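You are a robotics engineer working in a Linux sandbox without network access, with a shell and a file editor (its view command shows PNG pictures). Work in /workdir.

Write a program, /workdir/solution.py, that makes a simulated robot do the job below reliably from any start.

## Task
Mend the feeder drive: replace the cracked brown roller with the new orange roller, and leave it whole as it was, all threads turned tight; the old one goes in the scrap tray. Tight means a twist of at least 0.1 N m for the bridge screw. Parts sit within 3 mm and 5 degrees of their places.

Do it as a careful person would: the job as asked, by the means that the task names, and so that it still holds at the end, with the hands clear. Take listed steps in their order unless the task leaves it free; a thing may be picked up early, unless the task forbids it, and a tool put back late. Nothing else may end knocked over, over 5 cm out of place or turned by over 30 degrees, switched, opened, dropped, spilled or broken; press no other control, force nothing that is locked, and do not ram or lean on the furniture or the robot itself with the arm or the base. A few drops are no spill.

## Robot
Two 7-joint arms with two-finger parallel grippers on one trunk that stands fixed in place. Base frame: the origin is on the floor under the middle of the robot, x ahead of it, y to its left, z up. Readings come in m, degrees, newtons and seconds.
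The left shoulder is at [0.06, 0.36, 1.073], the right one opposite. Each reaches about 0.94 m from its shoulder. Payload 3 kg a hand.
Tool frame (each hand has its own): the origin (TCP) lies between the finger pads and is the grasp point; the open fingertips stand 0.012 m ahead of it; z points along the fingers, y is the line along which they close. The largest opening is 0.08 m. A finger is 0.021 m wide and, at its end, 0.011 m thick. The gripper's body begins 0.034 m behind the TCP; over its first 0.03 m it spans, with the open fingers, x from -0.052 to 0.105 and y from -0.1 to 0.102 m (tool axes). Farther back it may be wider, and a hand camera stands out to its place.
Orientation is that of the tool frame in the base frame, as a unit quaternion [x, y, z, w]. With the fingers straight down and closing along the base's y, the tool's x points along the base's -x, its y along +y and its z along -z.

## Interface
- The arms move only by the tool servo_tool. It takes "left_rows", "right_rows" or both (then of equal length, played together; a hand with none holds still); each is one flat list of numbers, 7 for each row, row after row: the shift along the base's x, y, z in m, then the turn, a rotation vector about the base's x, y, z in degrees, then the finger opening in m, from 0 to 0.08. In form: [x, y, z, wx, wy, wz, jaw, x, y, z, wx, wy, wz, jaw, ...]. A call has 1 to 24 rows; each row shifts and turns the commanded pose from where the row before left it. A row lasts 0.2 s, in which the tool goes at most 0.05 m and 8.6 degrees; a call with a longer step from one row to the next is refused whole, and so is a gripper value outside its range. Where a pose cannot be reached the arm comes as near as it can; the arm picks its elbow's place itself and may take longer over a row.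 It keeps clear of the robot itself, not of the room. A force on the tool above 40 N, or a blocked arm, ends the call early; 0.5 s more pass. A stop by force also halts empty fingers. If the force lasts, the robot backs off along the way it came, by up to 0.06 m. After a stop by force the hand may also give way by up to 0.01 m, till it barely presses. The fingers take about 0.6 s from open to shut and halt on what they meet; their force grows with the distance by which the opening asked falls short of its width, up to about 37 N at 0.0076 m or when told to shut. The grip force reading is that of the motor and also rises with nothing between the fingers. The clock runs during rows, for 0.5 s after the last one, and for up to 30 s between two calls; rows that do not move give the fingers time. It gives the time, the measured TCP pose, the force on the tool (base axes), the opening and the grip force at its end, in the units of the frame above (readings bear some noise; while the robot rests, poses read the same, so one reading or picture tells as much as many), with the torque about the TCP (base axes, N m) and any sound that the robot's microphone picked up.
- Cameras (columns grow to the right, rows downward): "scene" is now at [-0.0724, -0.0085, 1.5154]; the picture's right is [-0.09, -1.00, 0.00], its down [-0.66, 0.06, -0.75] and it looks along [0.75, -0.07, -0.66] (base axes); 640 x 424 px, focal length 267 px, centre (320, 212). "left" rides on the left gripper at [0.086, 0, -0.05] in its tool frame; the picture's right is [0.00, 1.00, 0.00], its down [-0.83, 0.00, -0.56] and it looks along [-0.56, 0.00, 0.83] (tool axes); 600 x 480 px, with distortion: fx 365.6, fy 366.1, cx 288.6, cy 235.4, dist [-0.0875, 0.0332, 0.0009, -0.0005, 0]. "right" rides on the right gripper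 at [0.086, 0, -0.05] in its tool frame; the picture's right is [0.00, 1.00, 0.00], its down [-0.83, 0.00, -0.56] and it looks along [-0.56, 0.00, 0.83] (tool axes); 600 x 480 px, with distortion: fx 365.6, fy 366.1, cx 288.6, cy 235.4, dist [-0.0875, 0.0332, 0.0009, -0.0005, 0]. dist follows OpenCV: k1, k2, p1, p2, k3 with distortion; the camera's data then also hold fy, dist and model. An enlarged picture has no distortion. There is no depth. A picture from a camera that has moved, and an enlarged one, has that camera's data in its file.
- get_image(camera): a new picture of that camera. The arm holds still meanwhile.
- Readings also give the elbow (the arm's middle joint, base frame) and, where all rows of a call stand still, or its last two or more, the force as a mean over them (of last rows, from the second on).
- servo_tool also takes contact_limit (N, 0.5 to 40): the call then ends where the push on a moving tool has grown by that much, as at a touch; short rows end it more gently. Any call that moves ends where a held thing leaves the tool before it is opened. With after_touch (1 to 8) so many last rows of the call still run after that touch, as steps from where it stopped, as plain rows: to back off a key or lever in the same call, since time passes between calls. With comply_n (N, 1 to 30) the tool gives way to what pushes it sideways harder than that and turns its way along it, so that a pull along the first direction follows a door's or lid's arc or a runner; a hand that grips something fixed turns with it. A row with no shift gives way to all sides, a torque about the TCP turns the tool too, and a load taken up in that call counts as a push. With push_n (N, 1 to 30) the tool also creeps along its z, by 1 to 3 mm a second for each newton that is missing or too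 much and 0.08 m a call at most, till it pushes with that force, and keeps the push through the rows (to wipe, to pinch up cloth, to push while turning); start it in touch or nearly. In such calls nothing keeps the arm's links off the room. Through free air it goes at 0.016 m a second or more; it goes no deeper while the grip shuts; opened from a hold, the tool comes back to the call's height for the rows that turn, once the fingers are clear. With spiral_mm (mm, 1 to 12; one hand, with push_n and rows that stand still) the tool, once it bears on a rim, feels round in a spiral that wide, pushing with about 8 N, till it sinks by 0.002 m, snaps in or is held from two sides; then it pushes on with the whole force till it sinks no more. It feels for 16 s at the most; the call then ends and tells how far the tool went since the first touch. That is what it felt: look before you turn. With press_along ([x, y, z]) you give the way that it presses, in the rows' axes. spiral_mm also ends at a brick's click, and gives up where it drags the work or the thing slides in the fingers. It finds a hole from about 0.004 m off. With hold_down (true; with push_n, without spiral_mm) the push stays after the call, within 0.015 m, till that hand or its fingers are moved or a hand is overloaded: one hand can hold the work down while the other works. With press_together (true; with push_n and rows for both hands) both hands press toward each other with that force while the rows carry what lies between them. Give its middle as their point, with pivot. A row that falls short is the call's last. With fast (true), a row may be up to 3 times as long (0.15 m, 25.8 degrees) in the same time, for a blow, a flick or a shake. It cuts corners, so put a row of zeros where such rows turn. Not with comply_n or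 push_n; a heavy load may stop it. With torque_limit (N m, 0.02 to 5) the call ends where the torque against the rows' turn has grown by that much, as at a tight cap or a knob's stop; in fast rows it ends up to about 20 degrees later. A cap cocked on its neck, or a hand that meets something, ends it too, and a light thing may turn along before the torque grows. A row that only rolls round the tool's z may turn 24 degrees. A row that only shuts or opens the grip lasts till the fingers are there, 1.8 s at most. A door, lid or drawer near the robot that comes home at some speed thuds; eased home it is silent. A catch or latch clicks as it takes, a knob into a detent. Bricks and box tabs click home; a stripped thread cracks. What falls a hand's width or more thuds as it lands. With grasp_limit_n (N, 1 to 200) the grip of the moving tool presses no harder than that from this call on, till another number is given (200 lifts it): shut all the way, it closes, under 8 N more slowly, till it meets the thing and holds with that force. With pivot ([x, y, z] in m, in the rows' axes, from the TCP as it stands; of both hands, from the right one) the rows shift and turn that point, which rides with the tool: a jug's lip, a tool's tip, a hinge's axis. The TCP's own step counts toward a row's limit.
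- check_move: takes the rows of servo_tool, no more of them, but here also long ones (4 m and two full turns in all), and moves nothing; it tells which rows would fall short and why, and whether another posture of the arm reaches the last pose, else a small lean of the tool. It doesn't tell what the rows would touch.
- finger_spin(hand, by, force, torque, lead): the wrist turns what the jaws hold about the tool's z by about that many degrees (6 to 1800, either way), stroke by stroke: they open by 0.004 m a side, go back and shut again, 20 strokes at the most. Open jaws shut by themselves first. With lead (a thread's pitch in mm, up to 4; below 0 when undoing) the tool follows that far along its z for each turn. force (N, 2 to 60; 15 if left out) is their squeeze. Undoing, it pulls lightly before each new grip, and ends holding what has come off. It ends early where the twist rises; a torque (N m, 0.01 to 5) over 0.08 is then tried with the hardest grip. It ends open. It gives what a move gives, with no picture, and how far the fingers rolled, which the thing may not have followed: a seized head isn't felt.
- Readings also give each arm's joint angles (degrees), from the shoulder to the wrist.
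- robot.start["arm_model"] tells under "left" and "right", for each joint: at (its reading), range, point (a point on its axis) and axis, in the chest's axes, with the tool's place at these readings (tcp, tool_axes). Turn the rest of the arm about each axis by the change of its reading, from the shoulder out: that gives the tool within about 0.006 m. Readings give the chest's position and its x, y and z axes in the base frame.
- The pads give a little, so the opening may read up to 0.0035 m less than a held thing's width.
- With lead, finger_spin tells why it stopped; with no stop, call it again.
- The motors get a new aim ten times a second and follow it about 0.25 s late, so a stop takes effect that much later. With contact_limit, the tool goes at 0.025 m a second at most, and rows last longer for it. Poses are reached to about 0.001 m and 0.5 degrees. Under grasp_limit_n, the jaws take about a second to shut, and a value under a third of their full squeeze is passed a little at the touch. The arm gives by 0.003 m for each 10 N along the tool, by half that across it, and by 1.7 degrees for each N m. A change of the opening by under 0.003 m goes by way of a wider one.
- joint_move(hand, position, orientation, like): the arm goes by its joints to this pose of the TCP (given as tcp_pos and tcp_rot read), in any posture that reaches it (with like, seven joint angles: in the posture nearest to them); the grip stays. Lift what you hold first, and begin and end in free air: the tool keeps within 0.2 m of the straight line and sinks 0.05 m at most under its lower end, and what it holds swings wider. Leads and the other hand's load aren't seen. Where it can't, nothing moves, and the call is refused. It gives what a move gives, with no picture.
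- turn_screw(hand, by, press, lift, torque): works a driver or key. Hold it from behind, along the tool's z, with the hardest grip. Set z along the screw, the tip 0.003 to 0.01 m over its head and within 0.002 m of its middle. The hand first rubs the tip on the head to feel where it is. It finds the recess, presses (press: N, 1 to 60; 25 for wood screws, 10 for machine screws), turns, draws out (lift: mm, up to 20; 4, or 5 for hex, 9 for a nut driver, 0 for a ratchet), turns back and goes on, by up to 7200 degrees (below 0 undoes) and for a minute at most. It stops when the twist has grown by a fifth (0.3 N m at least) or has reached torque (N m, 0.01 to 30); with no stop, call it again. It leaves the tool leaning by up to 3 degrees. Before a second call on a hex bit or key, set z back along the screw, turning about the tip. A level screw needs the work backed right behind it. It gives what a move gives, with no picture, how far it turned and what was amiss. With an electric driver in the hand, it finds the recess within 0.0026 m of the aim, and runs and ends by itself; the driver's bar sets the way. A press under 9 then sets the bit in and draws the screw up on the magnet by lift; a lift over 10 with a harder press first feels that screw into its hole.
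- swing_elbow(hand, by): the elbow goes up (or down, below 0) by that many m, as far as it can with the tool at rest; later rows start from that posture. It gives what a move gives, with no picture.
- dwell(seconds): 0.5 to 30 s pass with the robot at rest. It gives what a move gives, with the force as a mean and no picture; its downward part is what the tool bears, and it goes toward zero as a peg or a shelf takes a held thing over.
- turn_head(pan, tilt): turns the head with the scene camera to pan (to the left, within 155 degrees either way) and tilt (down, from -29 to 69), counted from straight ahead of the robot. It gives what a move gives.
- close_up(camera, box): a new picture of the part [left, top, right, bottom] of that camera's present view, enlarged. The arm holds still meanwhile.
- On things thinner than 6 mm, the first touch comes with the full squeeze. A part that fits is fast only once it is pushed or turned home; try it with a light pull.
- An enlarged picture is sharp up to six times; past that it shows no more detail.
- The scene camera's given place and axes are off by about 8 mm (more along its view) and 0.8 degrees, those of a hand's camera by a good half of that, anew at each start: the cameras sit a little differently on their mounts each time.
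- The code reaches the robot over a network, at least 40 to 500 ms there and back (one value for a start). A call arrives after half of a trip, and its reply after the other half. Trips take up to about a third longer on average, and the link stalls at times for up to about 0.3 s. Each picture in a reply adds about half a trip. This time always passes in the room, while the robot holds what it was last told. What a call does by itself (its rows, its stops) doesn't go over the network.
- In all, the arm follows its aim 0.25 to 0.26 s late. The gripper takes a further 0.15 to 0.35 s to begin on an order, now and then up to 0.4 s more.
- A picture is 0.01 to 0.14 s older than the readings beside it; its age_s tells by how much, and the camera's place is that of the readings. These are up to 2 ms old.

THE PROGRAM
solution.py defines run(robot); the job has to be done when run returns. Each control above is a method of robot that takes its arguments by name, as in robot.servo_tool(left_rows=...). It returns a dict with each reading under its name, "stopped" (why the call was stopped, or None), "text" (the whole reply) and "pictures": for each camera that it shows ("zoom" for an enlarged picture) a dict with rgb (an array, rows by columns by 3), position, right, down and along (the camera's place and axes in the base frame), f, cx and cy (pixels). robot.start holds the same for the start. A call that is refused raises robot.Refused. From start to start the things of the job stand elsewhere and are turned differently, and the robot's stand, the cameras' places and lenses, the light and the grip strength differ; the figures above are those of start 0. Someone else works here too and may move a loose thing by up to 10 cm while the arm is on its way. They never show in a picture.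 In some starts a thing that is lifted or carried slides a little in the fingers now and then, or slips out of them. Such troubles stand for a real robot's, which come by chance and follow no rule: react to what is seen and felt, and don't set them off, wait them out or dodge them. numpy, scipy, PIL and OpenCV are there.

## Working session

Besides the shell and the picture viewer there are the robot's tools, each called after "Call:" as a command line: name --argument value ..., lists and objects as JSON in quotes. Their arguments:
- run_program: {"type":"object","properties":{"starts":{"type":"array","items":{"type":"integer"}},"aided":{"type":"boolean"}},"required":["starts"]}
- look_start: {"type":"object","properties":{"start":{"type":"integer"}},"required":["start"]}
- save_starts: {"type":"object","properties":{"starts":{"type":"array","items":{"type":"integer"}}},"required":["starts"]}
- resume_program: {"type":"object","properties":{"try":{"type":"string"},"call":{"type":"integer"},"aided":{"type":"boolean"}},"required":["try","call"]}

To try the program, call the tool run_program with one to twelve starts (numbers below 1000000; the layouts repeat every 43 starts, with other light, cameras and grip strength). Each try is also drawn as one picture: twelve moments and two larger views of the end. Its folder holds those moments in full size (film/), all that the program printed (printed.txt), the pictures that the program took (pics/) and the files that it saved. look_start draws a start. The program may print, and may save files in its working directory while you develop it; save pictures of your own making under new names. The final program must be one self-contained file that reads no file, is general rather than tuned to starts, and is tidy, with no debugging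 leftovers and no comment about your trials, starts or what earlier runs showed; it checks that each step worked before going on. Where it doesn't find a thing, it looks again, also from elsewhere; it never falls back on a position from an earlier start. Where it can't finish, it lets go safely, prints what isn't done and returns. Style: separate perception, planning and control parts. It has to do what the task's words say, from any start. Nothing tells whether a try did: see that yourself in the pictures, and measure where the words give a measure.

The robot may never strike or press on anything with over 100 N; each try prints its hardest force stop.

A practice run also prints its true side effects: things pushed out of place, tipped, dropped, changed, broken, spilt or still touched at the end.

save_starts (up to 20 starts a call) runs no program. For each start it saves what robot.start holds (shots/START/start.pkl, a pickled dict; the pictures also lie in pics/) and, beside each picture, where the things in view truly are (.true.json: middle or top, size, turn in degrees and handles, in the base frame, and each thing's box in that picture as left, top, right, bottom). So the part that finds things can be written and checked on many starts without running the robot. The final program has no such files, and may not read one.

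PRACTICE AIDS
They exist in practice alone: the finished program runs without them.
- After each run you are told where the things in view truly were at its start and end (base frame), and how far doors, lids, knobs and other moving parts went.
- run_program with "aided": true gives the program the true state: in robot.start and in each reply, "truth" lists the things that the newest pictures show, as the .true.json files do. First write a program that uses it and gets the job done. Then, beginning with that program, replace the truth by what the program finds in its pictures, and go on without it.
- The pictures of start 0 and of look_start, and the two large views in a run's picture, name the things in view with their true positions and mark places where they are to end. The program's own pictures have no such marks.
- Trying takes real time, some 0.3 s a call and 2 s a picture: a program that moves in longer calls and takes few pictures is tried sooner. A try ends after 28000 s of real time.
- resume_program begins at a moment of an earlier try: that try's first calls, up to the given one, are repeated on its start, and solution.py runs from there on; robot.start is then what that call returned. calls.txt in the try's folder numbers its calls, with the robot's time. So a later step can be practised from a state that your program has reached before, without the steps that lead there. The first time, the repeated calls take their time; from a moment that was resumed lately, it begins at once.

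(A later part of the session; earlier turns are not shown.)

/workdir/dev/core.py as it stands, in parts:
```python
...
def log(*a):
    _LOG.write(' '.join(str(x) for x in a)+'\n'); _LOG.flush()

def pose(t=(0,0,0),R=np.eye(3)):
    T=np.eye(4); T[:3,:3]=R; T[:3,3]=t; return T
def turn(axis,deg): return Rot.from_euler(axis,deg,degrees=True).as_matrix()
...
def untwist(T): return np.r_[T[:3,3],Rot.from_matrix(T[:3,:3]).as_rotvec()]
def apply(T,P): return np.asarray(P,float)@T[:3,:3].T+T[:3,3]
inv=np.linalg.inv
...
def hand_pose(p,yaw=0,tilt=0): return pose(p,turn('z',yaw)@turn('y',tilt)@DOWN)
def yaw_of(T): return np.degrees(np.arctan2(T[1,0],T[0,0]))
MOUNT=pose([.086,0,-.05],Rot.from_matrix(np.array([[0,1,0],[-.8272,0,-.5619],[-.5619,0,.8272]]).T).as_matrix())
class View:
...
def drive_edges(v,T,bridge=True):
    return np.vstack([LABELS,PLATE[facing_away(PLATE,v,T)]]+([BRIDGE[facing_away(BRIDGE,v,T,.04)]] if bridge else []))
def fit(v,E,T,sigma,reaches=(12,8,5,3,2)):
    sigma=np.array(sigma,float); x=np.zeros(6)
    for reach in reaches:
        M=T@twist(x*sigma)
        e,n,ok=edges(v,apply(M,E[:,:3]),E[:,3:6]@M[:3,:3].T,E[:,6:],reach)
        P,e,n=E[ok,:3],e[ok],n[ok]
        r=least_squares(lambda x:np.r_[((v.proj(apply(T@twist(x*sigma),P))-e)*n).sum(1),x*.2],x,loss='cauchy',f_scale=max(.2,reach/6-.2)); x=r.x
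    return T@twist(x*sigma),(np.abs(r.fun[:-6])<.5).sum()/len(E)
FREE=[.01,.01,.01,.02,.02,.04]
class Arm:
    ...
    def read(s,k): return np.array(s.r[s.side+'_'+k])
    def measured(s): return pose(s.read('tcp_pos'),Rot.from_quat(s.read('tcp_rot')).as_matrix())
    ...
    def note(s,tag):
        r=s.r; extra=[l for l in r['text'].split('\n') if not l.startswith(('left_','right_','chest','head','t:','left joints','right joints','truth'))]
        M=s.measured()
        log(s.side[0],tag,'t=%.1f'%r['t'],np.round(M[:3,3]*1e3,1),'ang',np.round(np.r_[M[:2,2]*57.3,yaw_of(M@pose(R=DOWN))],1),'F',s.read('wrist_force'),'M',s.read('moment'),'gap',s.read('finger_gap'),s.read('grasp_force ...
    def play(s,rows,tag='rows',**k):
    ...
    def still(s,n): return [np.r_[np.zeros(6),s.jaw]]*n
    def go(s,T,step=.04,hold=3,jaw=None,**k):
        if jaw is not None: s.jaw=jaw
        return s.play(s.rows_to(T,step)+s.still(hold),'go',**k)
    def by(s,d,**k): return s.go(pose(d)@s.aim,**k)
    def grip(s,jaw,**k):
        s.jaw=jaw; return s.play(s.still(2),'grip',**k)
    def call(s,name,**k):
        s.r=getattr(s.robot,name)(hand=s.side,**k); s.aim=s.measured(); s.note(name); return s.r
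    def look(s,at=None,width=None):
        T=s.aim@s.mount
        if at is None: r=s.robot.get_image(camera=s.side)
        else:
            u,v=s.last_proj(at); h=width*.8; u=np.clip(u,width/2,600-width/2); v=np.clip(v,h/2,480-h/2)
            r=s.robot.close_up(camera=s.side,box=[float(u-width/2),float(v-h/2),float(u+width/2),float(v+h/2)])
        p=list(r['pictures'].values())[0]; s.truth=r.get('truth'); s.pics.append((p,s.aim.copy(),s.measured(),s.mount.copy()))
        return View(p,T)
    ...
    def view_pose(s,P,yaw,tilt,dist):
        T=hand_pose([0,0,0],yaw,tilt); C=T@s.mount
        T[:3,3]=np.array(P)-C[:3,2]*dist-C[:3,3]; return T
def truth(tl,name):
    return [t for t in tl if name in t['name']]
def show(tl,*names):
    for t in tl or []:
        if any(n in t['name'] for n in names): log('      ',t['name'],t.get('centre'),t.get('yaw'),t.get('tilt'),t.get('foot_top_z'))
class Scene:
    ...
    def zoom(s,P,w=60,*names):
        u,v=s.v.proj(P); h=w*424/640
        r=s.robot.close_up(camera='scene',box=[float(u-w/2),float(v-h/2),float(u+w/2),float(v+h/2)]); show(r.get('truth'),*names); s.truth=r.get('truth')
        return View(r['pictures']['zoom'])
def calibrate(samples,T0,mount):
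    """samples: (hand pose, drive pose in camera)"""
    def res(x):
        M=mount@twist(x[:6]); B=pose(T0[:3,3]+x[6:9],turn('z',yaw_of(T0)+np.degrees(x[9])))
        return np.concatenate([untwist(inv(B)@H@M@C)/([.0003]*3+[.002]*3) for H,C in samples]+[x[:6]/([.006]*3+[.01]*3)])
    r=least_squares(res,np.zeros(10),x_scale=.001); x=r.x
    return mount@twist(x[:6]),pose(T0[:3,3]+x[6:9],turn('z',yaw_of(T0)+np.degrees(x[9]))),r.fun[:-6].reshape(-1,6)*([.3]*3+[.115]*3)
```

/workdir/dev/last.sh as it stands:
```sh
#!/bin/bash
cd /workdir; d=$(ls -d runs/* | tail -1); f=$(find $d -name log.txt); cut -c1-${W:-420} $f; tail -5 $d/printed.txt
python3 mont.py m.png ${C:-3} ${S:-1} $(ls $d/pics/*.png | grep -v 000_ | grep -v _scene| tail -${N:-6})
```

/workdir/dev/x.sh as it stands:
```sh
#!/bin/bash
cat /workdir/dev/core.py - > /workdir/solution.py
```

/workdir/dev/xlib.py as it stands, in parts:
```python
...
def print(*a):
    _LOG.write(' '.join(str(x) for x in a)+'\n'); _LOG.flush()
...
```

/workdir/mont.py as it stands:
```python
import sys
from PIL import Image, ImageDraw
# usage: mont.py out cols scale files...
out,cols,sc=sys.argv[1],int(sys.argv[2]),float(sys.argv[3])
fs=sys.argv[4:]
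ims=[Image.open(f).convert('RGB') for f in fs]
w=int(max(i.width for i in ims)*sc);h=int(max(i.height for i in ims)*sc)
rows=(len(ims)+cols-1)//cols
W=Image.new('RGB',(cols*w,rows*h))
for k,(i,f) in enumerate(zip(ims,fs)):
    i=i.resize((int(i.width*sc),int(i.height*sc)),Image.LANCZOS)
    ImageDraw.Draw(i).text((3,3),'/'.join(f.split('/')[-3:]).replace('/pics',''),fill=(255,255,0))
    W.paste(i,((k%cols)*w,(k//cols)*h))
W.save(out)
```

```bash
cd /workdir/dev; cat >> core.py <<'EOF'
def quick_cal(A,T0,yaws=(60,0,-70)):
    S=[]
    for yw in yaws:
        A.go(A.view_pose(apply(T0,[0,-.01,.02]),yw,0,.21)); v=A.look(); T,q=fit(v,drive_edges(v,T0),T0,FREE); log('q',q); S.append((A.measured(),inv(v.T)@T))
    M,B,r=calibrate(S,T0,MOUNT); M[2,3]+=B[2,3]-.74; B[2,3]=.74; A.mount=M; log('mount',repr(untwist(inv(MOUNT)@M).round(5).tolist()),B[:3,3],yaw_of(B)); return B
LEVEL=[.01,.01,.01,.002,.002,.04]
def drive(A,B,bridge=True):
    v=A.look(); T,q=fit(v,drive_edges(v,B,bridge),B,LEVEL); log('drive',np.round(T[:3,3]*1e3,2),round(yaw_of(T),2),round(q,2)); return T
EOF
./x.sh <<'EOF'
def run(robot):
    R=Arm(robot,'right'); L=Arm(robot,'left')
    b=truth(robot.start['truth'],'base')[0]; c=np.array(b['centre']); B=pose([c[0],c[1],.74],turn('z',b['yaw']))
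    sd=np.array(truth(robot.start['truth'],'driver')[0]['handles'][0])
    L.go(hand_pose([.45,.42,1.1]))
    R.go(hand_pose([c[0],c[1],.95]))
    B=quick_cal(R,B)
    R.go(hand_pose([.6,-.3,1.0])); R.look(R.at+[0,-.04,0],150); R.look(R.at+[0,.04,0],150)
    R.go(hand_pose(sd+[0,0,.08])); R.go(hand_pose(sd+[0,0,.021]),step=.02); R.grip(0); R.by([0,0,.09],step=.02)
    s=apply(B,[.07,0,.056])
    R.go(hand_pose(s+[0,0,.19])); B=drive(R,B); s=apply(B,[.07,0,.056])
    R.go(hand_pose(s+[0,0,.19])); R.look(s,100)
    L.go(L.view_pose(s,-90,-40,.25)@pose([0,0,-.05])); L.go(L.view_pose(s,-90,-40,.25)); L.look(); L.look(s,100)
    Scene(robot).zoom(s,50,'driver')
    pickle.dump((R.pics,L.pics),open('pics.pkl','wb'))
EOF
```

```text
(no output)
```

Call:
run_program --starts '[5]' --aided true

```text
start 5: the program ran to its end; ended at 37 s after 25 calls; force stops 0; side effects: fd driver is still touched; picture: runs/012_start5/film.png
truly, at the start (base frame, m): feeder drive base middle [0.647, 0.029, 0.767], turned -78.0 degrees; tape sprocket middle [0.642, 0.051, 0.772], turned -78.0 degrees; new orange roller middle [0.718, -0.181, 0.749], turned -25.0 degrees; brass spacer middle [0.651, 0.007, 0.781], turned -78.0 degrees; steel bridge middle [0.647, 0.029, 0.797], turned -78.0 degrees; bridge screw middle [0.632, 0.097, 0.789], turned -78.0 degrees; bridge screw middle [0.661, -0.04, 0.789], turned -78.0 degrees; cracked brown roller middle [0.651, 0.007, 0.768], turned -78.0 degrees; scrap top [0.8, 0.25, 0.744], turned -90.0 degrees; scrap tray middle [0.8, 0.25, 0.755], turned -90.0 degrees; cross screwdriver middle [0.782, -0.306, 0.846], turned -107.0 degrees
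truly, at the end (base frame, m): feeder drive base middle [0.647, 0.029, 0.767], turned -78.0 degrees; tape sprocket middle [0.642, 0.051, 0.772], turned -78.0 degrees; new orange roller middle [0.718, -0.181, 0.749], turned -25.0 degrees; brass spacer middle [0.651, 0.007, 0.781], turned -78.0 degrees; steel bridge middle [0.647, 0.029, 0.797], turned -78.0 degrees; bridge screw middle [0.632, 0.097, 0.789], turned -78.0 degrees; bridge screw middle [0.661, -0.04, 0.789], turned -78.0 degrees; cracked brown roller middle [0.651, 0.007, 0.768], turned -78.0 degrees; scrap top [0.8, 0.25, 0.744], turned -90.0 degrees; cross screwdriver middle [0.659, -0.043, 0.91], turned -112.0 degrees; scrap tray middle [0.8, 0.25, 0.755], turned -90.0 degrees; leaflet middle [1.012, -0.065, 0.873], turned -105.0 degrees
```

```bash
cd /workdir; W=200 dev/last.sh; d=$(ls -d runs/* | tail -1); python3 mont.py m.png 3 1 $(ls $d/pics/*.png | grep -E "zoom|left" | tail -6)
```

```text
l go t=2.6 [ 447.7  419.3 1100.1] ang [-0.1  0.  -0.1] F [-0.4  0.2  0.5] M [ 0.03 -0.01  0.03] gap 0.0799 0.1 
r go t=5.5 [647.2  29.9 950.2] ang [ 0.   0.  -0.1] F [-0.2 -0.9 -0.4] M [ 0.   -0.01  0.  ] gap 0.0798 0.1 
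r go t=8.3 [621.7  -0.8 883.6] ang [ 0.   0.2 60. ] F [ 0.2 -0.4 -0.3] M [0.01 0.05 0.  ] gap 0.0798 0.0 
q 0.852112676056338
r go t=11.3 [604.8  27.8 882.8] ang [0.1 0.  0. ] F [ 0.5 -0.5 -0.3] M [0.   0.04 0.01] gap 0.0798 0.0 
q 0.9014084507042254
r go t=14.6 [625.9  57.6 884.2] ang [ -0.    0.2 -69.9] F [-0.7  0.9  0.7] M [ 0.    0.03 -0.01] gap 0.0798 0.1 
q 0.8409090909090909
mount [0.00241, -0.00059, 0.00543, 0.00203, 0.00124, -0.00059] [0.6463 0.0291 0.74  ] -78.04495304262599
r go t=18.0 [ 599.1 -299.6  998.4] ang [ 0.   0.1 -0.1] F [-0.3  0.5  0.1] M [0.   0.01 0.01] gap 0.0798 0.1 
r go t=20.5 [ 783.4 -301.3  981.9] ang [ 0.   0.1 -0.2] F [ 0.3 -0.3 -0.6] M [ 0.02 -0.01  0.01] gap 0.0798 0.0 
r go t=22.3 [ 783.5 -301.4  922.3] ang [ 0.   0.1 -0.2] F [-0.1 -0.6  0.9] M [-0.02  0.02 -0.03] gap 0.0798 0.1 
r grip t=24.4 [ 783.5 -301.4  922.4] ang [ 0.1 -0.  -0.2] F [-0.1  1.2  0.3] M [-0.01  0.   -0.01] gap 0.0287 39.2 
r go t=26.6 [ 783.5 -302.6 1012.7] ang [ 0.1  0.1 -0.2] F [ 0.5 -0.5 -0.4] M [ 0.01  0.02 -0.01] gap 0.0287 38.6 
r go t=29.4 [661.3 -40.3 983.9] ang [-0.1  0.1  0.2] F [ 0.3 -0.9  0.2] M [ 0.03  0.   -0.01] gap 0.0287 38.9 
drive [647.99  29.08 741.25] -78.42 0.94
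r go t=31.0 [661.7 -39.2 986.5] ang [-0.1  0.1  0.2] F [ 0.  -0.8 -1.1] M [ 0.    0.01 -0.01] gap 0.0287 38.6 
l go t=35.0 [661.5 134.8 920. ] ang [  0.2 -37.  -90.1] F [ 0.1 -0.4  0. ] M [-0.01  0.    0.  ] gap 0.0799 0.1 
l go t=36.6 [661.8 103.2 882.3] ang [  0.2 -37.  -90.1] F [-0.4  0.1 -0.5] M [ 0.01  0.   -0.03] gap 0.0799 0.0 
       cross screwdriver [0.659, -0.043, 0.91] -112.0 87 [0.807, 1.013]
```

View /workdir/m.png

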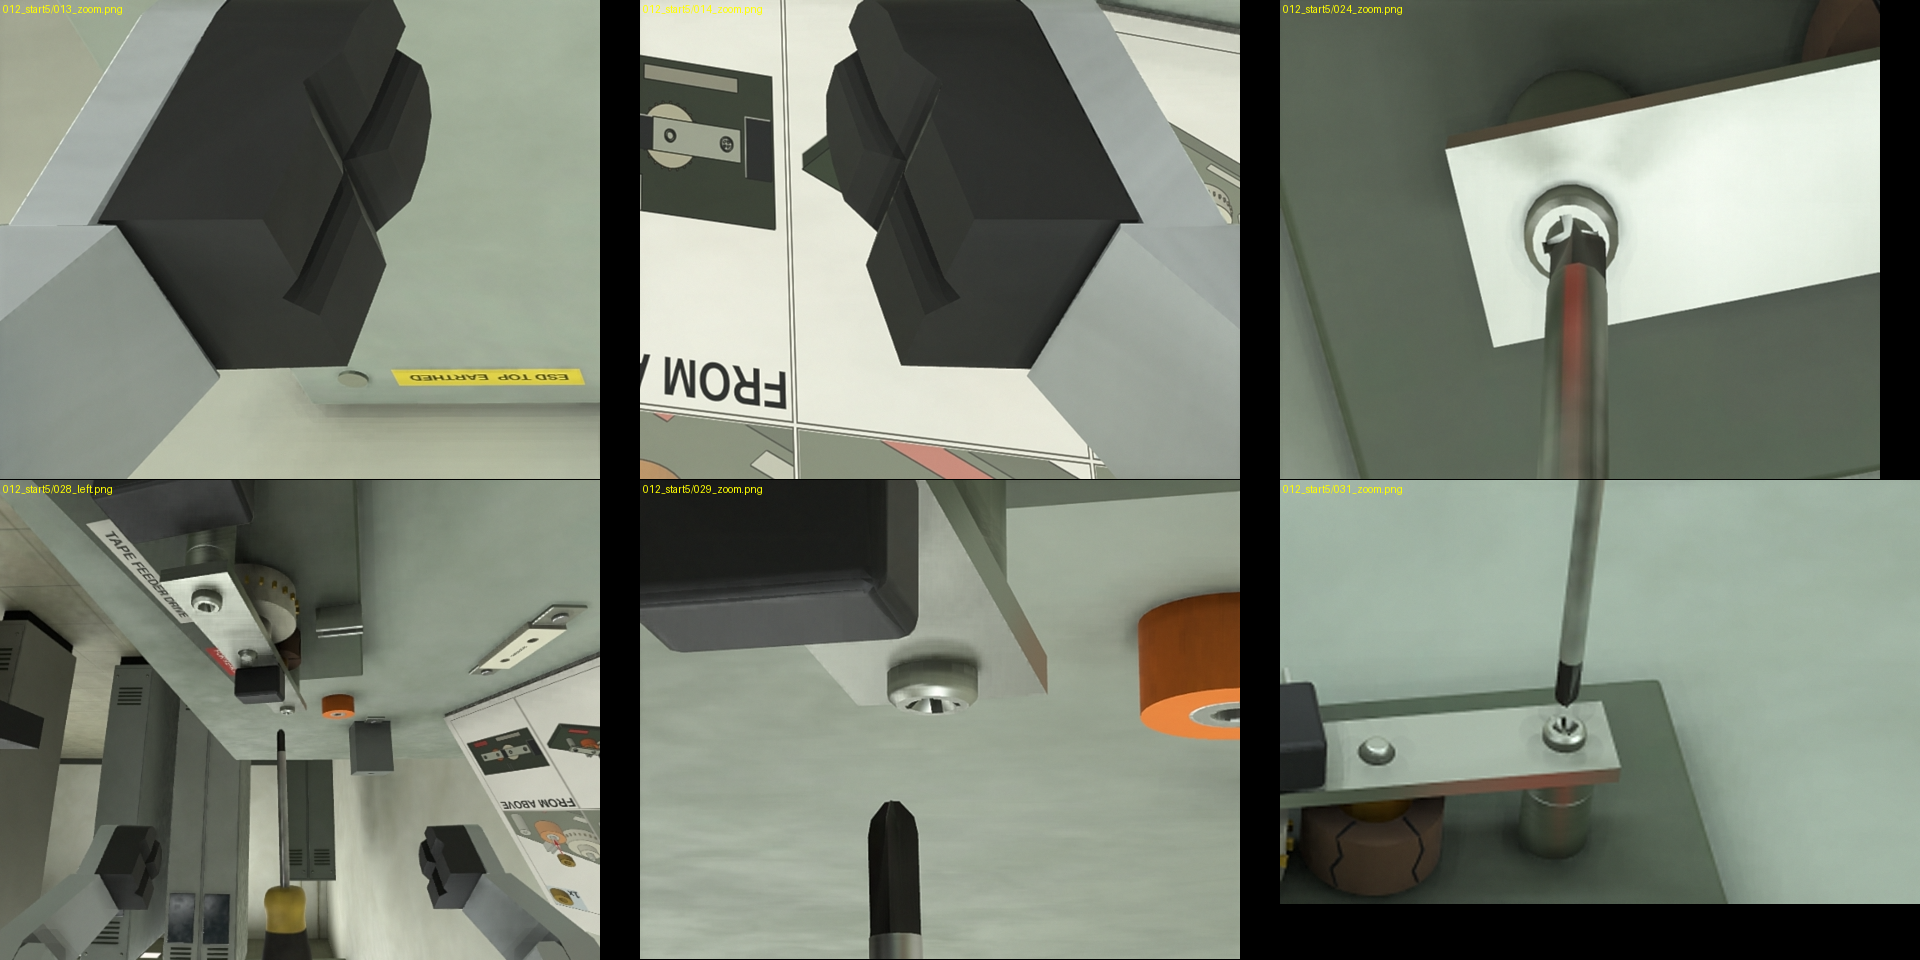

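```bash
cd /workdir/dev; ./x.sh <<'EOF'
def run(robot):
    R=Arm(robot,'right'); L=Arm(robot,'left')
    s=np.array([.661,-.04,.796])
    R.by([.0046,0,-.005]); L.look(s,100)
    for i in range(3):
        R.call('turn_screw',by=-720,press=10,lift=4,torque=2)
        L.look(s,100); show(L.truth,'driver','screw','base')
    R.by([0,0,.02],step=.005)
    L.look(s,100); show(L.truth,'driver','screw','base')
EOF
```

```text
(no output)
```

Call:
resume_program --try "runs/012_start5" --call 25 --aided true

```text
start 5: the program ran to its end; ended at 179 s after 12 calls; force stops 0; side effects: fd driver is still touched; picture: runs/013_start5/film.png
truly, at the start (base frame, m): feeder drive base middle [0.647, 0.029, 0.767], turned -78.0 degrees; tape sprocket middle [0.642, 0.051, 0.772], turned -78.0 degrees; new orange roller middle [0.718, -0.181, 0.749], turned -25.0 degrees; brass spacer middle [0.651, 0.007, 0.781], turned -78.0 degrees; steel bridge middle [0.647, 0.029, 0.797], turned -78.0 degrees; bridge screw middle [0.632, 0.097, 0.789], turned -78.0 degrees; bridge screw middle [0.661, -0.04, 0.789], turned -78.0 degrees; cracked brown roller middle [0.651, 0.007, 0.768], turned -78.0 degrees; scrap top [0.8, 0.25, 0.744], turned -90.0 degrees; scrap tray middle [0.8, 0.25, 0.755], turned -90.0 degrees; cross screwdriver middle [0.782, -0.306, 0.846], turned -107.0 degrees
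truly, at the end (base frame, m): feeder drive base middle [0.647, 0.029, 0.767], turned -78.0 degrees; tape sprocket middle [0.642, 0.051, 0.772], turned -78.0 degrees; new orange roller middle [0.718, -0.181, 0.749], turned -25.0 degrees; steel bridge middle [0.647, 0.029, 0.797], turned -78.0 degrees; bridge screw middle [0.632, 0.097, 0.789], turned -78.0 degrees; bridge screw middle [0.661, -0.04, 0.793], turned -68.0 degrees; cracked brown roller middle [0.651, 0.007, 0.768], turned -78.0 degrees; scrap top [0.8, 0.25, 0.744], turned -90.0 degrees; cross screwdriver middle [0.663, -0.039, 0.924], turned 20.0 degrees; scrap tray middle [0.8, 0.25, 0.755], turned -90.0 degrees; leaflet middle [1.012, -0.065, 0.873], turned -105.0 degrees
```

```bash
cd /workdir; N=5 S=0.6 C=5 dev/last.sh
```

```text
r go t=40.2 [666.7 -39.3 981.8] ang [ 0.1  0.2 -0.1] F [ 1.2  0.1 -0.6] M [ 0.02  0.   -0.03] gap 0.029 39.5 
r turn_screw t=101.3 [658.6 -41.  978.2] ang [  -1.1   -1.7 -131. ] F [ 1.   0.4 -0.8] M [-0.02  0.01  0.02] gap 0.0284 38.6 turned: -503.0
       feeder drive base [0.647, 0.029, 0.767] -78.0 0 [0.74, 0.795]
       bridge screw [0.632, 0.097, 0.789] -78.0 0 [0.783, 0.796]
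       bridge screw [0.661, -0.04, 0.791] -116.0 0 [0.785, 0.798]
       cross screwdriver [0.657, -0.038, 0.903] 145.0 87 [0.8, 1.005]
r turn_screw t=139.6 [661.3 -40.2 976.6] ang [ -1.3   2.3 118.1] F [0.8 0.6 0.2] M [ 0.13 -0.09  0.04] gap 0.0284 39.4 turned: -718.0
       feeder drive base [0.647, 0.029, 0.767] -78.0 0 [0.74, 0.795]
       bridge screw [0.632, 0.097, 0.789] -78.0 0 [0.783, 0.796]
       bridge screw [0.661, -0.04, 0.793] -136.0 0 [0.787, 0.8]
       cross screwdriver [0.664, -0.039, 0.901] 39.0 86 [0.798, 1.004]
r turn_screw t=176.0 [659.5 -39.4 980. ] ang [ -0.5   2.6 102.3] F [0.9 0.  0.1] M [-0.02 -0.03  0.03] gap 0.0284 39.0 turned: -460.0 | stopped: it comes no further out
       feeder drive base [0.647, 0.029, 0.767] -78.0 0 [0.74, 0.795]
       bridge screw [0.632, 0.097, 0.789] -78.0 0 [0.783, 0.796]
       bridge screw [0.661, -0.04, 0.793] -68.0 0 [0.787, 0.8]
       cross screwdriver [0.664, -0.04, 0.904] 20.0 86 [0.801, 1.007]
r go t=178.4 [659.  -39.8 999.4] ang [ -0.5   2.6 102.3] F [ 0.2  0.3 -1.3] M [0.   0.02 0.01] gap 0.0284 39.4 
       feeder drive base [0.647, 0.029, 0.767] -78.0 0 [0.74, 0.795]
       bridge screw [0.632, 0.097, 0.789] -78.0 0 [0.783, 0.796]
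       bridge screw [0.661, -0.04, 0.793] -68.0 0 [0.787, 0.8]
       cross screwdriver [0.663, -0.039, 0.924] 20.0 86 [0.821, 1.027]
```

View /workdir/m.png

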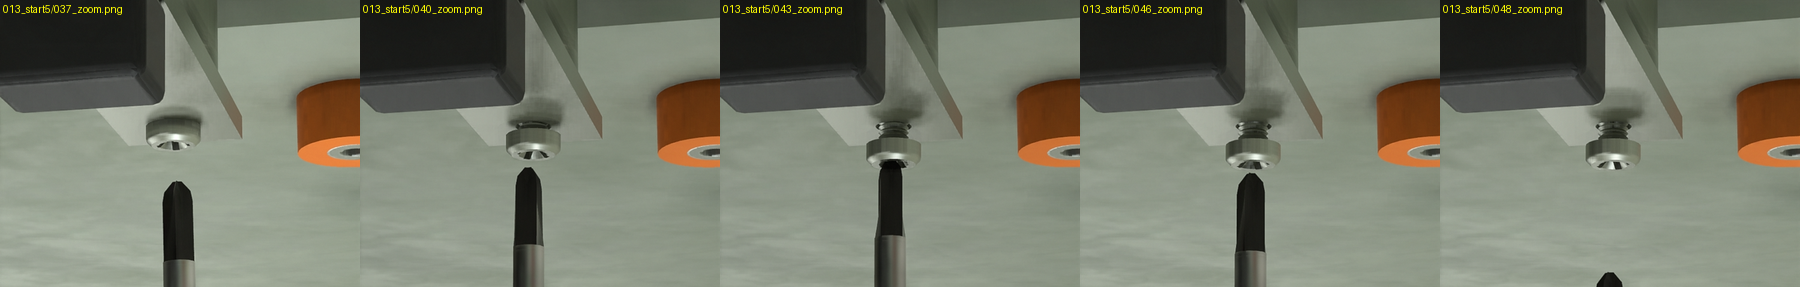

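```bash
cd /workdir/dev; ./x.sh <<'EOF'
TIP=np.array([.0047,-.0003,.180])
def roll(R,deg,step=24,tail=0,**k):
    n=int(np.ceil(abs(deg)/step)); z=R.aim[:3,2]; tip=apply(R.aim,TIP)
    rows=[np.r_[0,0,0,-z*deg/n,0]]*n+R.still(tail)
    R.r=R.robot.servo_tool(right_rows=np.ravel(rows).tolist(),pivot=(R.aim[:3,:3]@TIP).tolist(),**k); R.aim=R.measured(); R.note('roll'); log('     tip',np.round(apply(R.aim,TIP)*1e3,1))
def run(robot):
    R=Arm(robot,'right'); L=Arm(robot,'left')
    s=np.array([.661,-.04,.796])
    R.by([.0046,0,-.005]); roll(R,-60); L.look(s,100)
    for i in range(7):
        R.play(R.still(5),'press',push_n=8); log('     tip',np.round(apply(R.aim,TIP)*1e3,1))
        if i==0:
            for j in range(3): roll(R,30,step=10,push_n=8)
            roll(R,180,push_n=8,tail=2)
        else: roll(R,270,push_n=8,tail=2)
        L.look(s,100); show(L.truth,'screw')
        R.by([0,0,.008],hold=0); roll(R,-270)
    R.by([0,0,.02],step=.005)
    L.look(s,100); show(L.truth,'driver','screw','base')
EOF
```

```text
(no output)
```

Call:
resume_program --try "runs/012_start5" --call 25 --aided true

```text
start 5: the program ran to its end; ended at 118 s after 45 calls; force stops 0; side effects: fd driver is still touched; picture: runs/014_start5/film.png
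truly, at the start (base frame, m): feeder drive base middle [0.647, 0.029, 0.767], turned -78.0 degrees; tape sprocket middle [0.642, 0.051, 0.772], turned -78.0 degrees; new orange roller middle [0.718, -0.181, 0.749], turned -25.0 degrees; brass spacer middle [0.651, 0.007, 0.781], turned -78.0 degrees; steel bridge middle [0.647, 0.029, 0.797], turned -78.0 degrees; bridge screw middle [0.632, 0.097, 0.789], turned -78.0 degrees; bridge screw middle [0.661, -0.04, 0.789], turned -78.0 degrees; cracked brown roller middle [0.651, 0.007, 0.768], turned -78.0 degrees; scrap top [0.8, 0.25, 0.744], turned -90.0 degrees; scrap tray middle [0.8, 0.25, 0.755], turned -90.0 degrees; cross screwdriver middle [0.782, -0.306, 0.846], turned -107.0 degrees
truly, at the end (base frame, m): feeder drive base middle [0.647, 0.029, 0.767], turned -78.0 degrees; tape sprocket middle [0.642, 0.051, 0.772], turned -78.0 degrees; new orange roller middle [0.718, -0.181, 0.749], turned -25.0 degrees; brass spacer middle [0.651, 0.007, 0.781], turned -78.0 degrees; steel bridge middle [0.647, 0.029, 0.797], turned -78.0 degrees; bridge screw middle [0.632, 0.097, 0.789], turned -78.0 degrees; bridge screw middle [0.661, -0.04, 0.793], turned 71.0 degrees; cracked brown roller middle [0.651, 0.007, 0.768], turned -78.0 degrees; cross screwdriver middle [0.658, -0.042, 0.924], turned -168.0 degrees; scrap tray middle [0.8, 0.25, 0.755], turned -90.0 degrees; leaflet middle [1.012, -0.065, 0.873], turned -105.0 degrees
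```

```bash
cd /workdir; N=9 S=0.6 C=5 dev/last.sh | grep -v -E "0.632|driver|r go" | sed 's/gap.*//'
```

```text
r roll t=41.7 [664.5 -43.2 980.6] ang [  0.1   0.4 -59.3] F [ 0.2  0.7 -0.3] M [-0.03 -0.01  0.  ] 
     tip [662.1 -38.2 800.6]
r press t=43.6 [664.8 -43.5 972.5] ang [ -0.3   0.  -60.2] F [-1.2 -0.4  7.3] M [-0.27  0.14  0.01] 
     tip [661.4 -39.5 792.5]
r roll t=44.8 [665.8 -40.9 971.7] ang [ -0.3  -0.3 -30.3] F [-1.9 -1.9  6.7] M [-0.29  0.21  0.  ] 
     tip [660.6 -39.6 791.7]
r roll t=46.0 [667.  -39.8 970.7] ang [-0.5  0.2 -0.1] F [-0.3 -0.6  5.6] M [-0.09  0.02  0.01] 
     tip [660.9 -39.4 790.7]
r roll t=47.2 [667.5 -36.3 970.9] ang [-0.4 -0.1 30. ] F [ 0.2 -1.2  7.8] M [-0.26  0.04 -0.02] 
     tip [662.2 -39.3 790.9]
r roll t=50.4 [658.2 -40.2 971.5] ang [  -0.8   -0.6 -150.1] F [-1.7 -1.2  6.9] M [-0.14  0.29  0.  ] 
     tip [659.6 -39.4 791.4]
       bridge screw [0.661, -0.04, 0.79] 126.0 0 [0.784, 0.797]
r roll t=54.5 [663.9 -42.5 975.5] ang [ -1.   -0.1 -59.5] F [-0.4 -0.1 -0.5] M [ 0.    0.03 -0.01] 
     tip [658.2 -38.9 795.6]
r press t=56.1 [665.  -44.2 973.8] ang [ -1.2  -0.2 -60. ] F [-1.4 -1.1  6.5] M [-0.11  0.2  -0.04] 
     tip [658.6 -41.  793.9]
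r roll t=60.4 [658.6 -41.  972.6] ang [  -0.9   -0.6 -149.7] F [ 0.  -1.   6.4] M [-0.11  0.   -0.03] 
     tip [659.7 -40.3 792.5]
       bridge screw [0.661, -0.04, 0.791] -47.0 0 [0.784, 0.797]
r roll t=64.6 [664.7 -43.5 975.9] ang [ -1.   -0.9 -59.3] F [ 0.7 -0.4 -0.9] M [-0.02  0.02  0.  ] 
     tip [658.8 -42.3 795.9]
r press t=66.2 [664.8 -43.8 975. ] ang [ -0.9  -0.9 -59.8] F [-0.3 -0.2  7.1] M [-0.08  0.11  0.  ] 
     tip [659.3 -42.8 795. ]
r roll t=70.4 [658.6 -41.6 975.1] ang [  -0.5   -0.3 -149.7] F [0.4 0.8 6.3] M [ 0.28 -0.08 -0.04] 
     tip [660.9 -39.8 795.1]
       bridge screw [0.661, -0.04, 0.791] -169.0 0 [0.785, 0.798]
r roll t=74.5 [665.6 -43.4 979.6] ang [ -0.   -0.8 -59.4] F [-0.3  0.2 -0.7] M [ 0.   -0.03 -0.05] 
     tip [662.8 -41.9 799.6]
r press t=76.1 [665.  -43.2 973.6] ang [ -0.3  -0.8 -60.1] F [-1.4 -0.4  7.7] M [-0.06  0.28  0.03] 
     tip [661.4 -41.6 793.6]
r roll t=80.4 [657.8 -41.3 972.9] ang [  -0.3   -0.3 -149.6] F [-1.8  0.1  7.5] M [ 0.18  0.3  -0.01] 
     tip [660.8 -39.6 792.9]
       bridge screw [0.661, -0.04, 0.792] 40.0 0 [0.785, 0.798]
r roll t=84.7 [664.8 -44.3 976.8] ang [  0.4  -0.1 -60.1] F [-0.5 -1.  -1.7] M [ 0.03  0.01 -0.02] 
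     tip [663.3 -40.6 796.8]
r press t=86.3 [664.1 -43.6 976.6] ang [  0.3   0.1 -60. ] F [-1.  -1.   6.5] M [-0.08  0.13 -0.04] 
     tip [662.5 -39.4 796.6]
r roll t=90.6 [658.7 -43.2 974. ] ang [  -0.4    0.  -149.8] F [-1.7  0.3  6.1] M [-0.02  0.33  0.  ] 
     tip [661.5 -40.5 794. ]
       bridge screw [0.661, -0.04, 0.792] -137.0 0 [0.786, 0.799]
r roll t=94.7 [665.6 -44.3 978.5] ang [ -0.2   0.6 -59.7] F [-0.1 -0.2 -1.2] M [ 0.04 -0.06 -0.01] 
     tip [662.4 -38.4 798.6]
r press t=96.3 [664.9 -43.5 976.1] ang [ -0.3   0.6 -59.7] F [-0.4  0.5  6.4] M [-0.08  0.12 -0.02] 
     tip [661.2 -37.8 796.2]
r roll t=100.6 [656.8 -41.5 974.1] ang [  -0.7   -0.2 -149.7] F [-1.  -1.   6.1] M [-0.22  0.14 -0.03] 
     tip [658.6 -39.4 794.1]
       bridge screw [0.661, -0.04, 0.793] 43.0 0 [0.786, 0.799]
r roll t=105.0 [664.2 -44.  979.4] ang [ -1.3  -0.  -60. ] F [ 0.8  0.4 -0.4] M [-0.02  0.01 -0.02] 
     tip [657.4 -40.2 799.5]
r press t=106.6 [665.  -43.6 976.9] ang [ -1.6  -0.  -59.9] F [-0.9 -1.1  5.6] M [-0.07  0.19 -0.01] 
     tip [657.4 -39.7 797. ]
r roll t=110.8 [657.2 -41.2 977.6] ang [  -1.5   -0.1 -150.1] F [-0.8  0.7  6.8] M [-0.1   0.15 -0.01] 
     tip [656.3 -38.8 797.6]
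       bridge screw [0.661, -0.04, 0.793] 71.0 0 [0.786, 0.799]
r roll t=115.1 [663.1 -42.9 980.2] ang [ -1.2  -0.2 -59.9] F [-0.5 -0.5 -1.5] M [ 0.03  0.03 -0.03] 
     tip [656.7 -39.7 800.3]
       feeder drive base [0.647, 0.029, 0.767] -78.0 0 [0.74, 0.795]
       bridge screw [0.661, -0.04, 0.793] 71.0 0 [0.786, 0.799]
```

View /workdir/m.png

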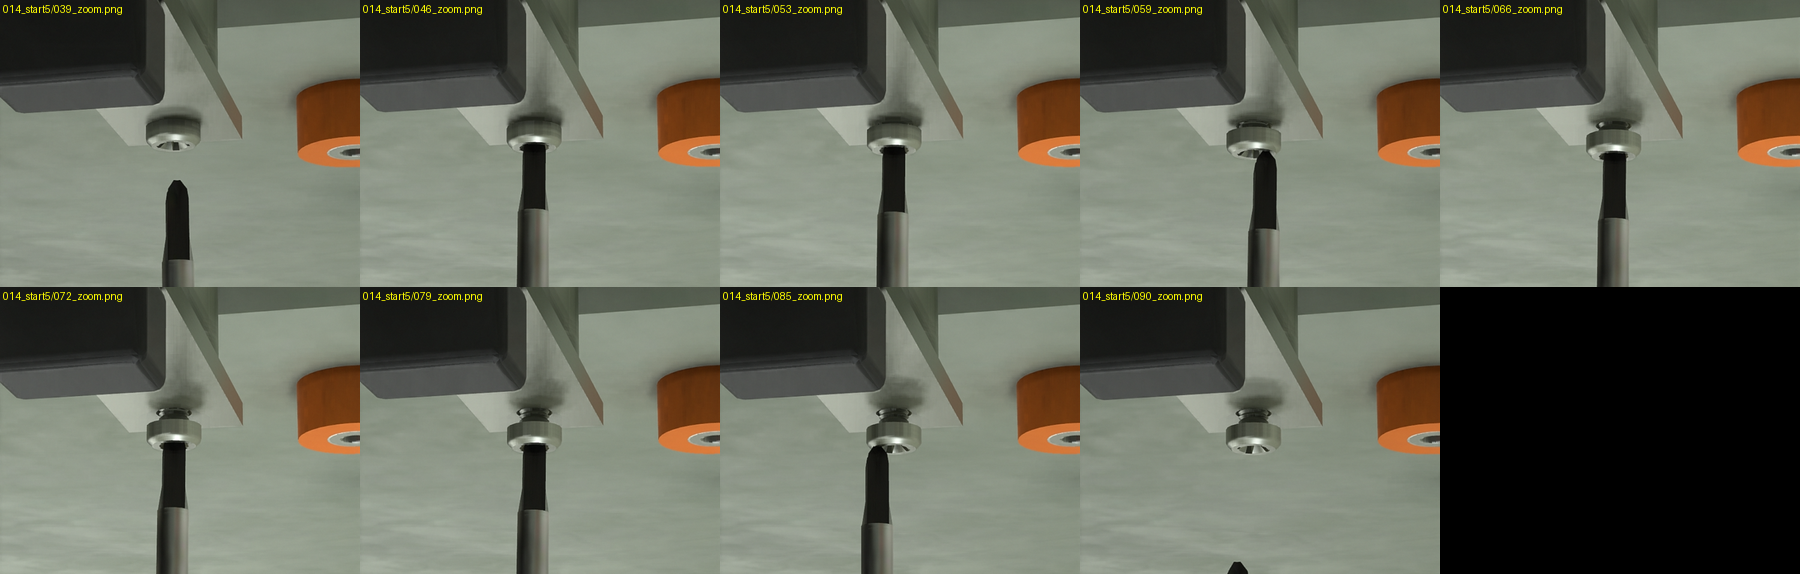

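```bash
cd /workdir/dev; ./x.sh <<'EOF'
def run(robot):
    R=Arm(robot,'right'); L=Arm(robot,'left')
    b=truth(robot.start['truth'],'base')[0]; c=np.array(b['centre']); yaw=b['yaw']
    L.go(hand_pose([.45,.42,1.1]))
    P=[c[0],c[1],.76]
    for A,sg in((R,1),(L,-1)):
        A.go(hand_pose([c[0],c[1],.95]))
        for yw,tilt,dist in [(0,0,.22),(45,0,.2),(90,0,.2),(135,0,.2),(180,0,.2),(180,-15,.2),(180,25,.2),(90,20,.2),(0,-12,.2),(0,15,.2),(-45,0,.2),(-80,0,.2)]:
            A.go(A.view_pose(P,yw*sg,tilt,dist)); A.look()
        A.go(hand_pose([c[0],c[1],.95]))
        A.go(hand_pose([.57,-.45*sg,.86]))
        for g in(.08,.05,.02):
            A.grip(g); A.by([0,0,0]); A.look(); A.pics[-1]+=(A.read('finger_gap'),)
        A.go(hand_pose([.5,-.42*sg,1.1]),jaw=.08)
    pickle.dump((R.pics,L.pics,b),open('pics.pkl','wb'))
EOF
```

```text
(no output)
```

Call:
run_program --starts '[5,7,19]' --aided true

```text
start 5: the program ran to its end; ended at 109 s after 75 calls; force stops 0; side effects: none; picture: runs/015_start5/film.png
truly, at the start (base frame, m): feeder drive base middle [0.647, 0.029, 0.767], turned -78.0 degrees; tape sprocket middle [0.642, 0.051, 0.772], turned -78.0 degrees; new orange roller middle [0.718, -0.181, 0.749], turned -25.0 degrees; brass spacer middle [0.651, 0.007, 0.781], turned -78.0 degrees; steel bridge middle [0.647, 0.029, 0.797], turned -78.0 degrees; bridge screw middle [0.632, 0.097, 0.789], turned -78.0 degrees; bridge screw middle [0.661, -0.04, 0.789], turned -78.0 degrees; cracked brown roller middle [0.651, 0.007, 0.768], turned -78.0 degrees; scrap top [0.8, 0.25, 0.744], turned -90.0 degrees; scrap tray middle [0.8, 0.25, 0.755], turned -90.0 degrees; cross screwdriver middle [0.782, -0.306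, 0.846], turned -107.0 degrees
truly, at the end (base frame, m): feeder drive base middle [0.647, 0.029, 0.767], turned -78.0 degrees; tape sprocket middle [0.642, 0.051, 0.772], turned -78.0 degrees; new orange roller middle [0.718, -0.181, 0.749], turned -25.0 degrees; steel bridge middle [0.647, 0.029, 0.797], turned -78.0 degrees; bridge screw middle [0.661, -0.04, 0.789], turned -78.0 degrees; cracked brown roller middle [0.651, 0.007, 0.768], turned -78.0 degrees; scrap top [0.8, 0.25, 0.744], turned -90.0 degrees; cross screwdriver middle [0.782, -0.306, 0.846], turned -107.0 degrees

start 7: the program ran to its end; ended at 135 s after 75 calls; force stops 0; side effects: none; picture: runs/015_start7/film.png
truly, at the start (base frame, m): feeder drive base middle [0.677, -0.026, 0.767], turned -68.0 degrees; tape sprocket middle [0.668, -0.005, 0.772], turned -68.0 degrees; new orange roller middle [0.685, -0.271, 0.749], turned -131.0 degrees; brass spacer middle [0.685, -0.047, 0.781], turned -68.0 degrees; steel bridge middle [0.677, -0.026, 0.797], turned -68.0 degrees; bridge screw middle [0.651, 0.039, 0.789], turned -68.0 degrees; bridge screw middle [0.703, -0.091, 0.789], turned -68.0 degrees; cracked brown roller middle [0.685, -0.047, 0.768], turned -68.0 degrees; scrap top [0.8, 0.25, 0.744], turned -90.0 degrees; cross screwdriver middle [0.782, -0.306, 0.846], turned -107.0 degrees; scrap tray middle [0.8, 0.25, 0.755], turned -90.0 degrees
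truly, at the end (base frame, m): feeder drive base middle [0.677, -0.026, 0.767], turned -68.0 degrees; tape sprocket middle [0.668, -0.005, 0.772], turned -68.0 degrees; new orange roller middle [0.685, -0.271, 0.749], turned -131.0 degrees; brass spacer middle [0.685, -0.047, 0.781], turned -68.0 degrees; steel bridge middle [0.677, -0.026, 0.797], turned -68.0 degrees; bridge screw middle [0.703, -0.091, 0.789], turned -68.0 degrees; cracked brown roller middle [0.685, -0.047, 0.768], turned -68.0 degrees; scrap top [0.8, 0.25, 0.744], turned -90.0 degrees; cross screwdriver middle [0.782, -0.306, 0.846], turned -107.0 degrees

start 19: the program ran to its end; ended at 135 s after 75 calls; force stops 0; side effects: none; picture: runs/015_start19/film.png
truly, at the start (base frame, m): feeder drive base middle [0.67, -0.07, 0.767], turned -85.0 degrees; tape sprocket middle [0.669, -0.048, 0.772], turned -85.0 degrees; new orange roller middle [0.601, -0.255, 0.749], turned -103.0 degrees; brass spacer middle [0.672, -0.093, 0.781], turned -85.0 degrees; steel bridge middle [0.67, -0.07, 0.797], turned -85.0 degrees; bridge screw middle [0.664, -0.001, 0.789], turned -85.0 degrees; bridge screw middle [0.676, -0.14, 0.789], turned -85.0 degrees; cracked brown roller middle [0.672, -0.093, 0.768], turned -85.0 degrees; scrap top [0.8, 0.25, 0.744], turned -90.0 degrees; cross screwdriver middle [0.782, -0.306, 0.846], turned -107.0 degrees; scrap tray middle [0.8, 0.25, 0.755], turned -90.0 degrees
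truly, at the end (base frame, m): feeder drive base middle [0.67, -0.07, 0.767], turned -85.0 degrees; tape sprocket middle [0.669, -0.048, 0.772], turned -85.0 degrees; new orange roller middle [0.601, -0.255, 0.749], turned -103.0 degrees; brass spacer middle [0.672, -0.093, 0.781], turned -85.0 degrees; steel bridge middle [0.67, -0.07, 0.797], turned -85.0 degrees; bridge screw middle [0.676, -0.14, 0.789], turned -85.0 degrees; cracked brown roller middle [0.672, -0.093, 0.768], turned -85.0 degrees; scrap top [0.8, 0.25, 0.744], turned -90.0 degrees; cross screwdriver middle [0.782, -0.306, 0.846], turned -107.0 degrees
```

```bash
cd /workdir/dev; cat > t4.py <<'EOF'
from core import *
import sys,glob
out=[]
for d in sorted(glob.glob('../runs/*'))[-3:]:
    Rp,Lp,b=pickle.load(open(d+'/pics.pkl','rb'))
    T0=pose([*b['centre'][:2],.74],turn('z',b['yaw']))
    for pics in (Rp,Lp):
        S=[];Q=[]
        for p,aim,meas,m in pics[:12]:
            v=View(p); T,q=fit(v,drive_edges(v,T0),T0,FREE); Q.append(q)
            if q>.6: S+= [(meas,inv(v.T)@T),(v.T@inv(MOUNT),inv(v.T)@T)]
        M,B,r=calibrate(S,T0,MOUNT)
        print(len(S),np.round(M[:3,3]*1e3,2),np.round(np.degrees(untwist(inv(MOUNT)@M)[3:]),2),np.round(B[:3,3]*1e3,2),round(yaw_of(B),2),'rms',np.round(r.std(0),2))
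        M[2,3]+=B[2,3]-.74
        out.append((M,pics[12:]))
pickle.dump(out,open('fingers.pkl','wb'))
ims=[cv2.resize(p[0]['rgb'][330:480,0:300],None,fx=4,fy=4,interpolation=cv2.INTER_CUBIC) for p in out[0][1][:2]]
cv2.imwrite('../m.png',np.vstack(ims)[...,::-1])
EOF
python3 t4.py
```

```text
22 [ 88.87  -4.05 -59.5 ] [-0.19 -0.16 -0.17] [670.58 -70.42 742.85] -85.31 rms [0.58 0.5  1.27 0.13 0.08 0.1 ]
18 [ 80.42   0.5  -49.44] [-0.35  0.31  0.25] [669.39 -71.26 746.86] -85.05 rms [2.34 1.55 2.29 0.17 0.11 0.07]
18 [ 83.77   3.18 -47.53] [ 0.21 -0.15  0.35] [646.2   28.93 743.03] -78.58 rms [0.55 0.56 1.32 0.11 0.08 0.06]
16 [ 91.65  -1.5  -57.77] [-0.03  0.34 -0.13] [645.58  28.76 742.06] -78.07 rms [0.59 0.86 0.61 0.11 0.08 0.04]
20 [ 92.18   0.56 -56.18] [ 0.47 -0.12  0.8 ] [676.25 -25.67 742.57] -68.74 rms [0.61 0.83 1.32 0.11 0.08 0.05]
14 [ 84.27  -5.69 -49.12] [-0.37 -0.18  0.45] [676.05 -25.86 742.87] -68.16 rms [0.54 0.52 0.77 0.09 0.1  0.07]
```

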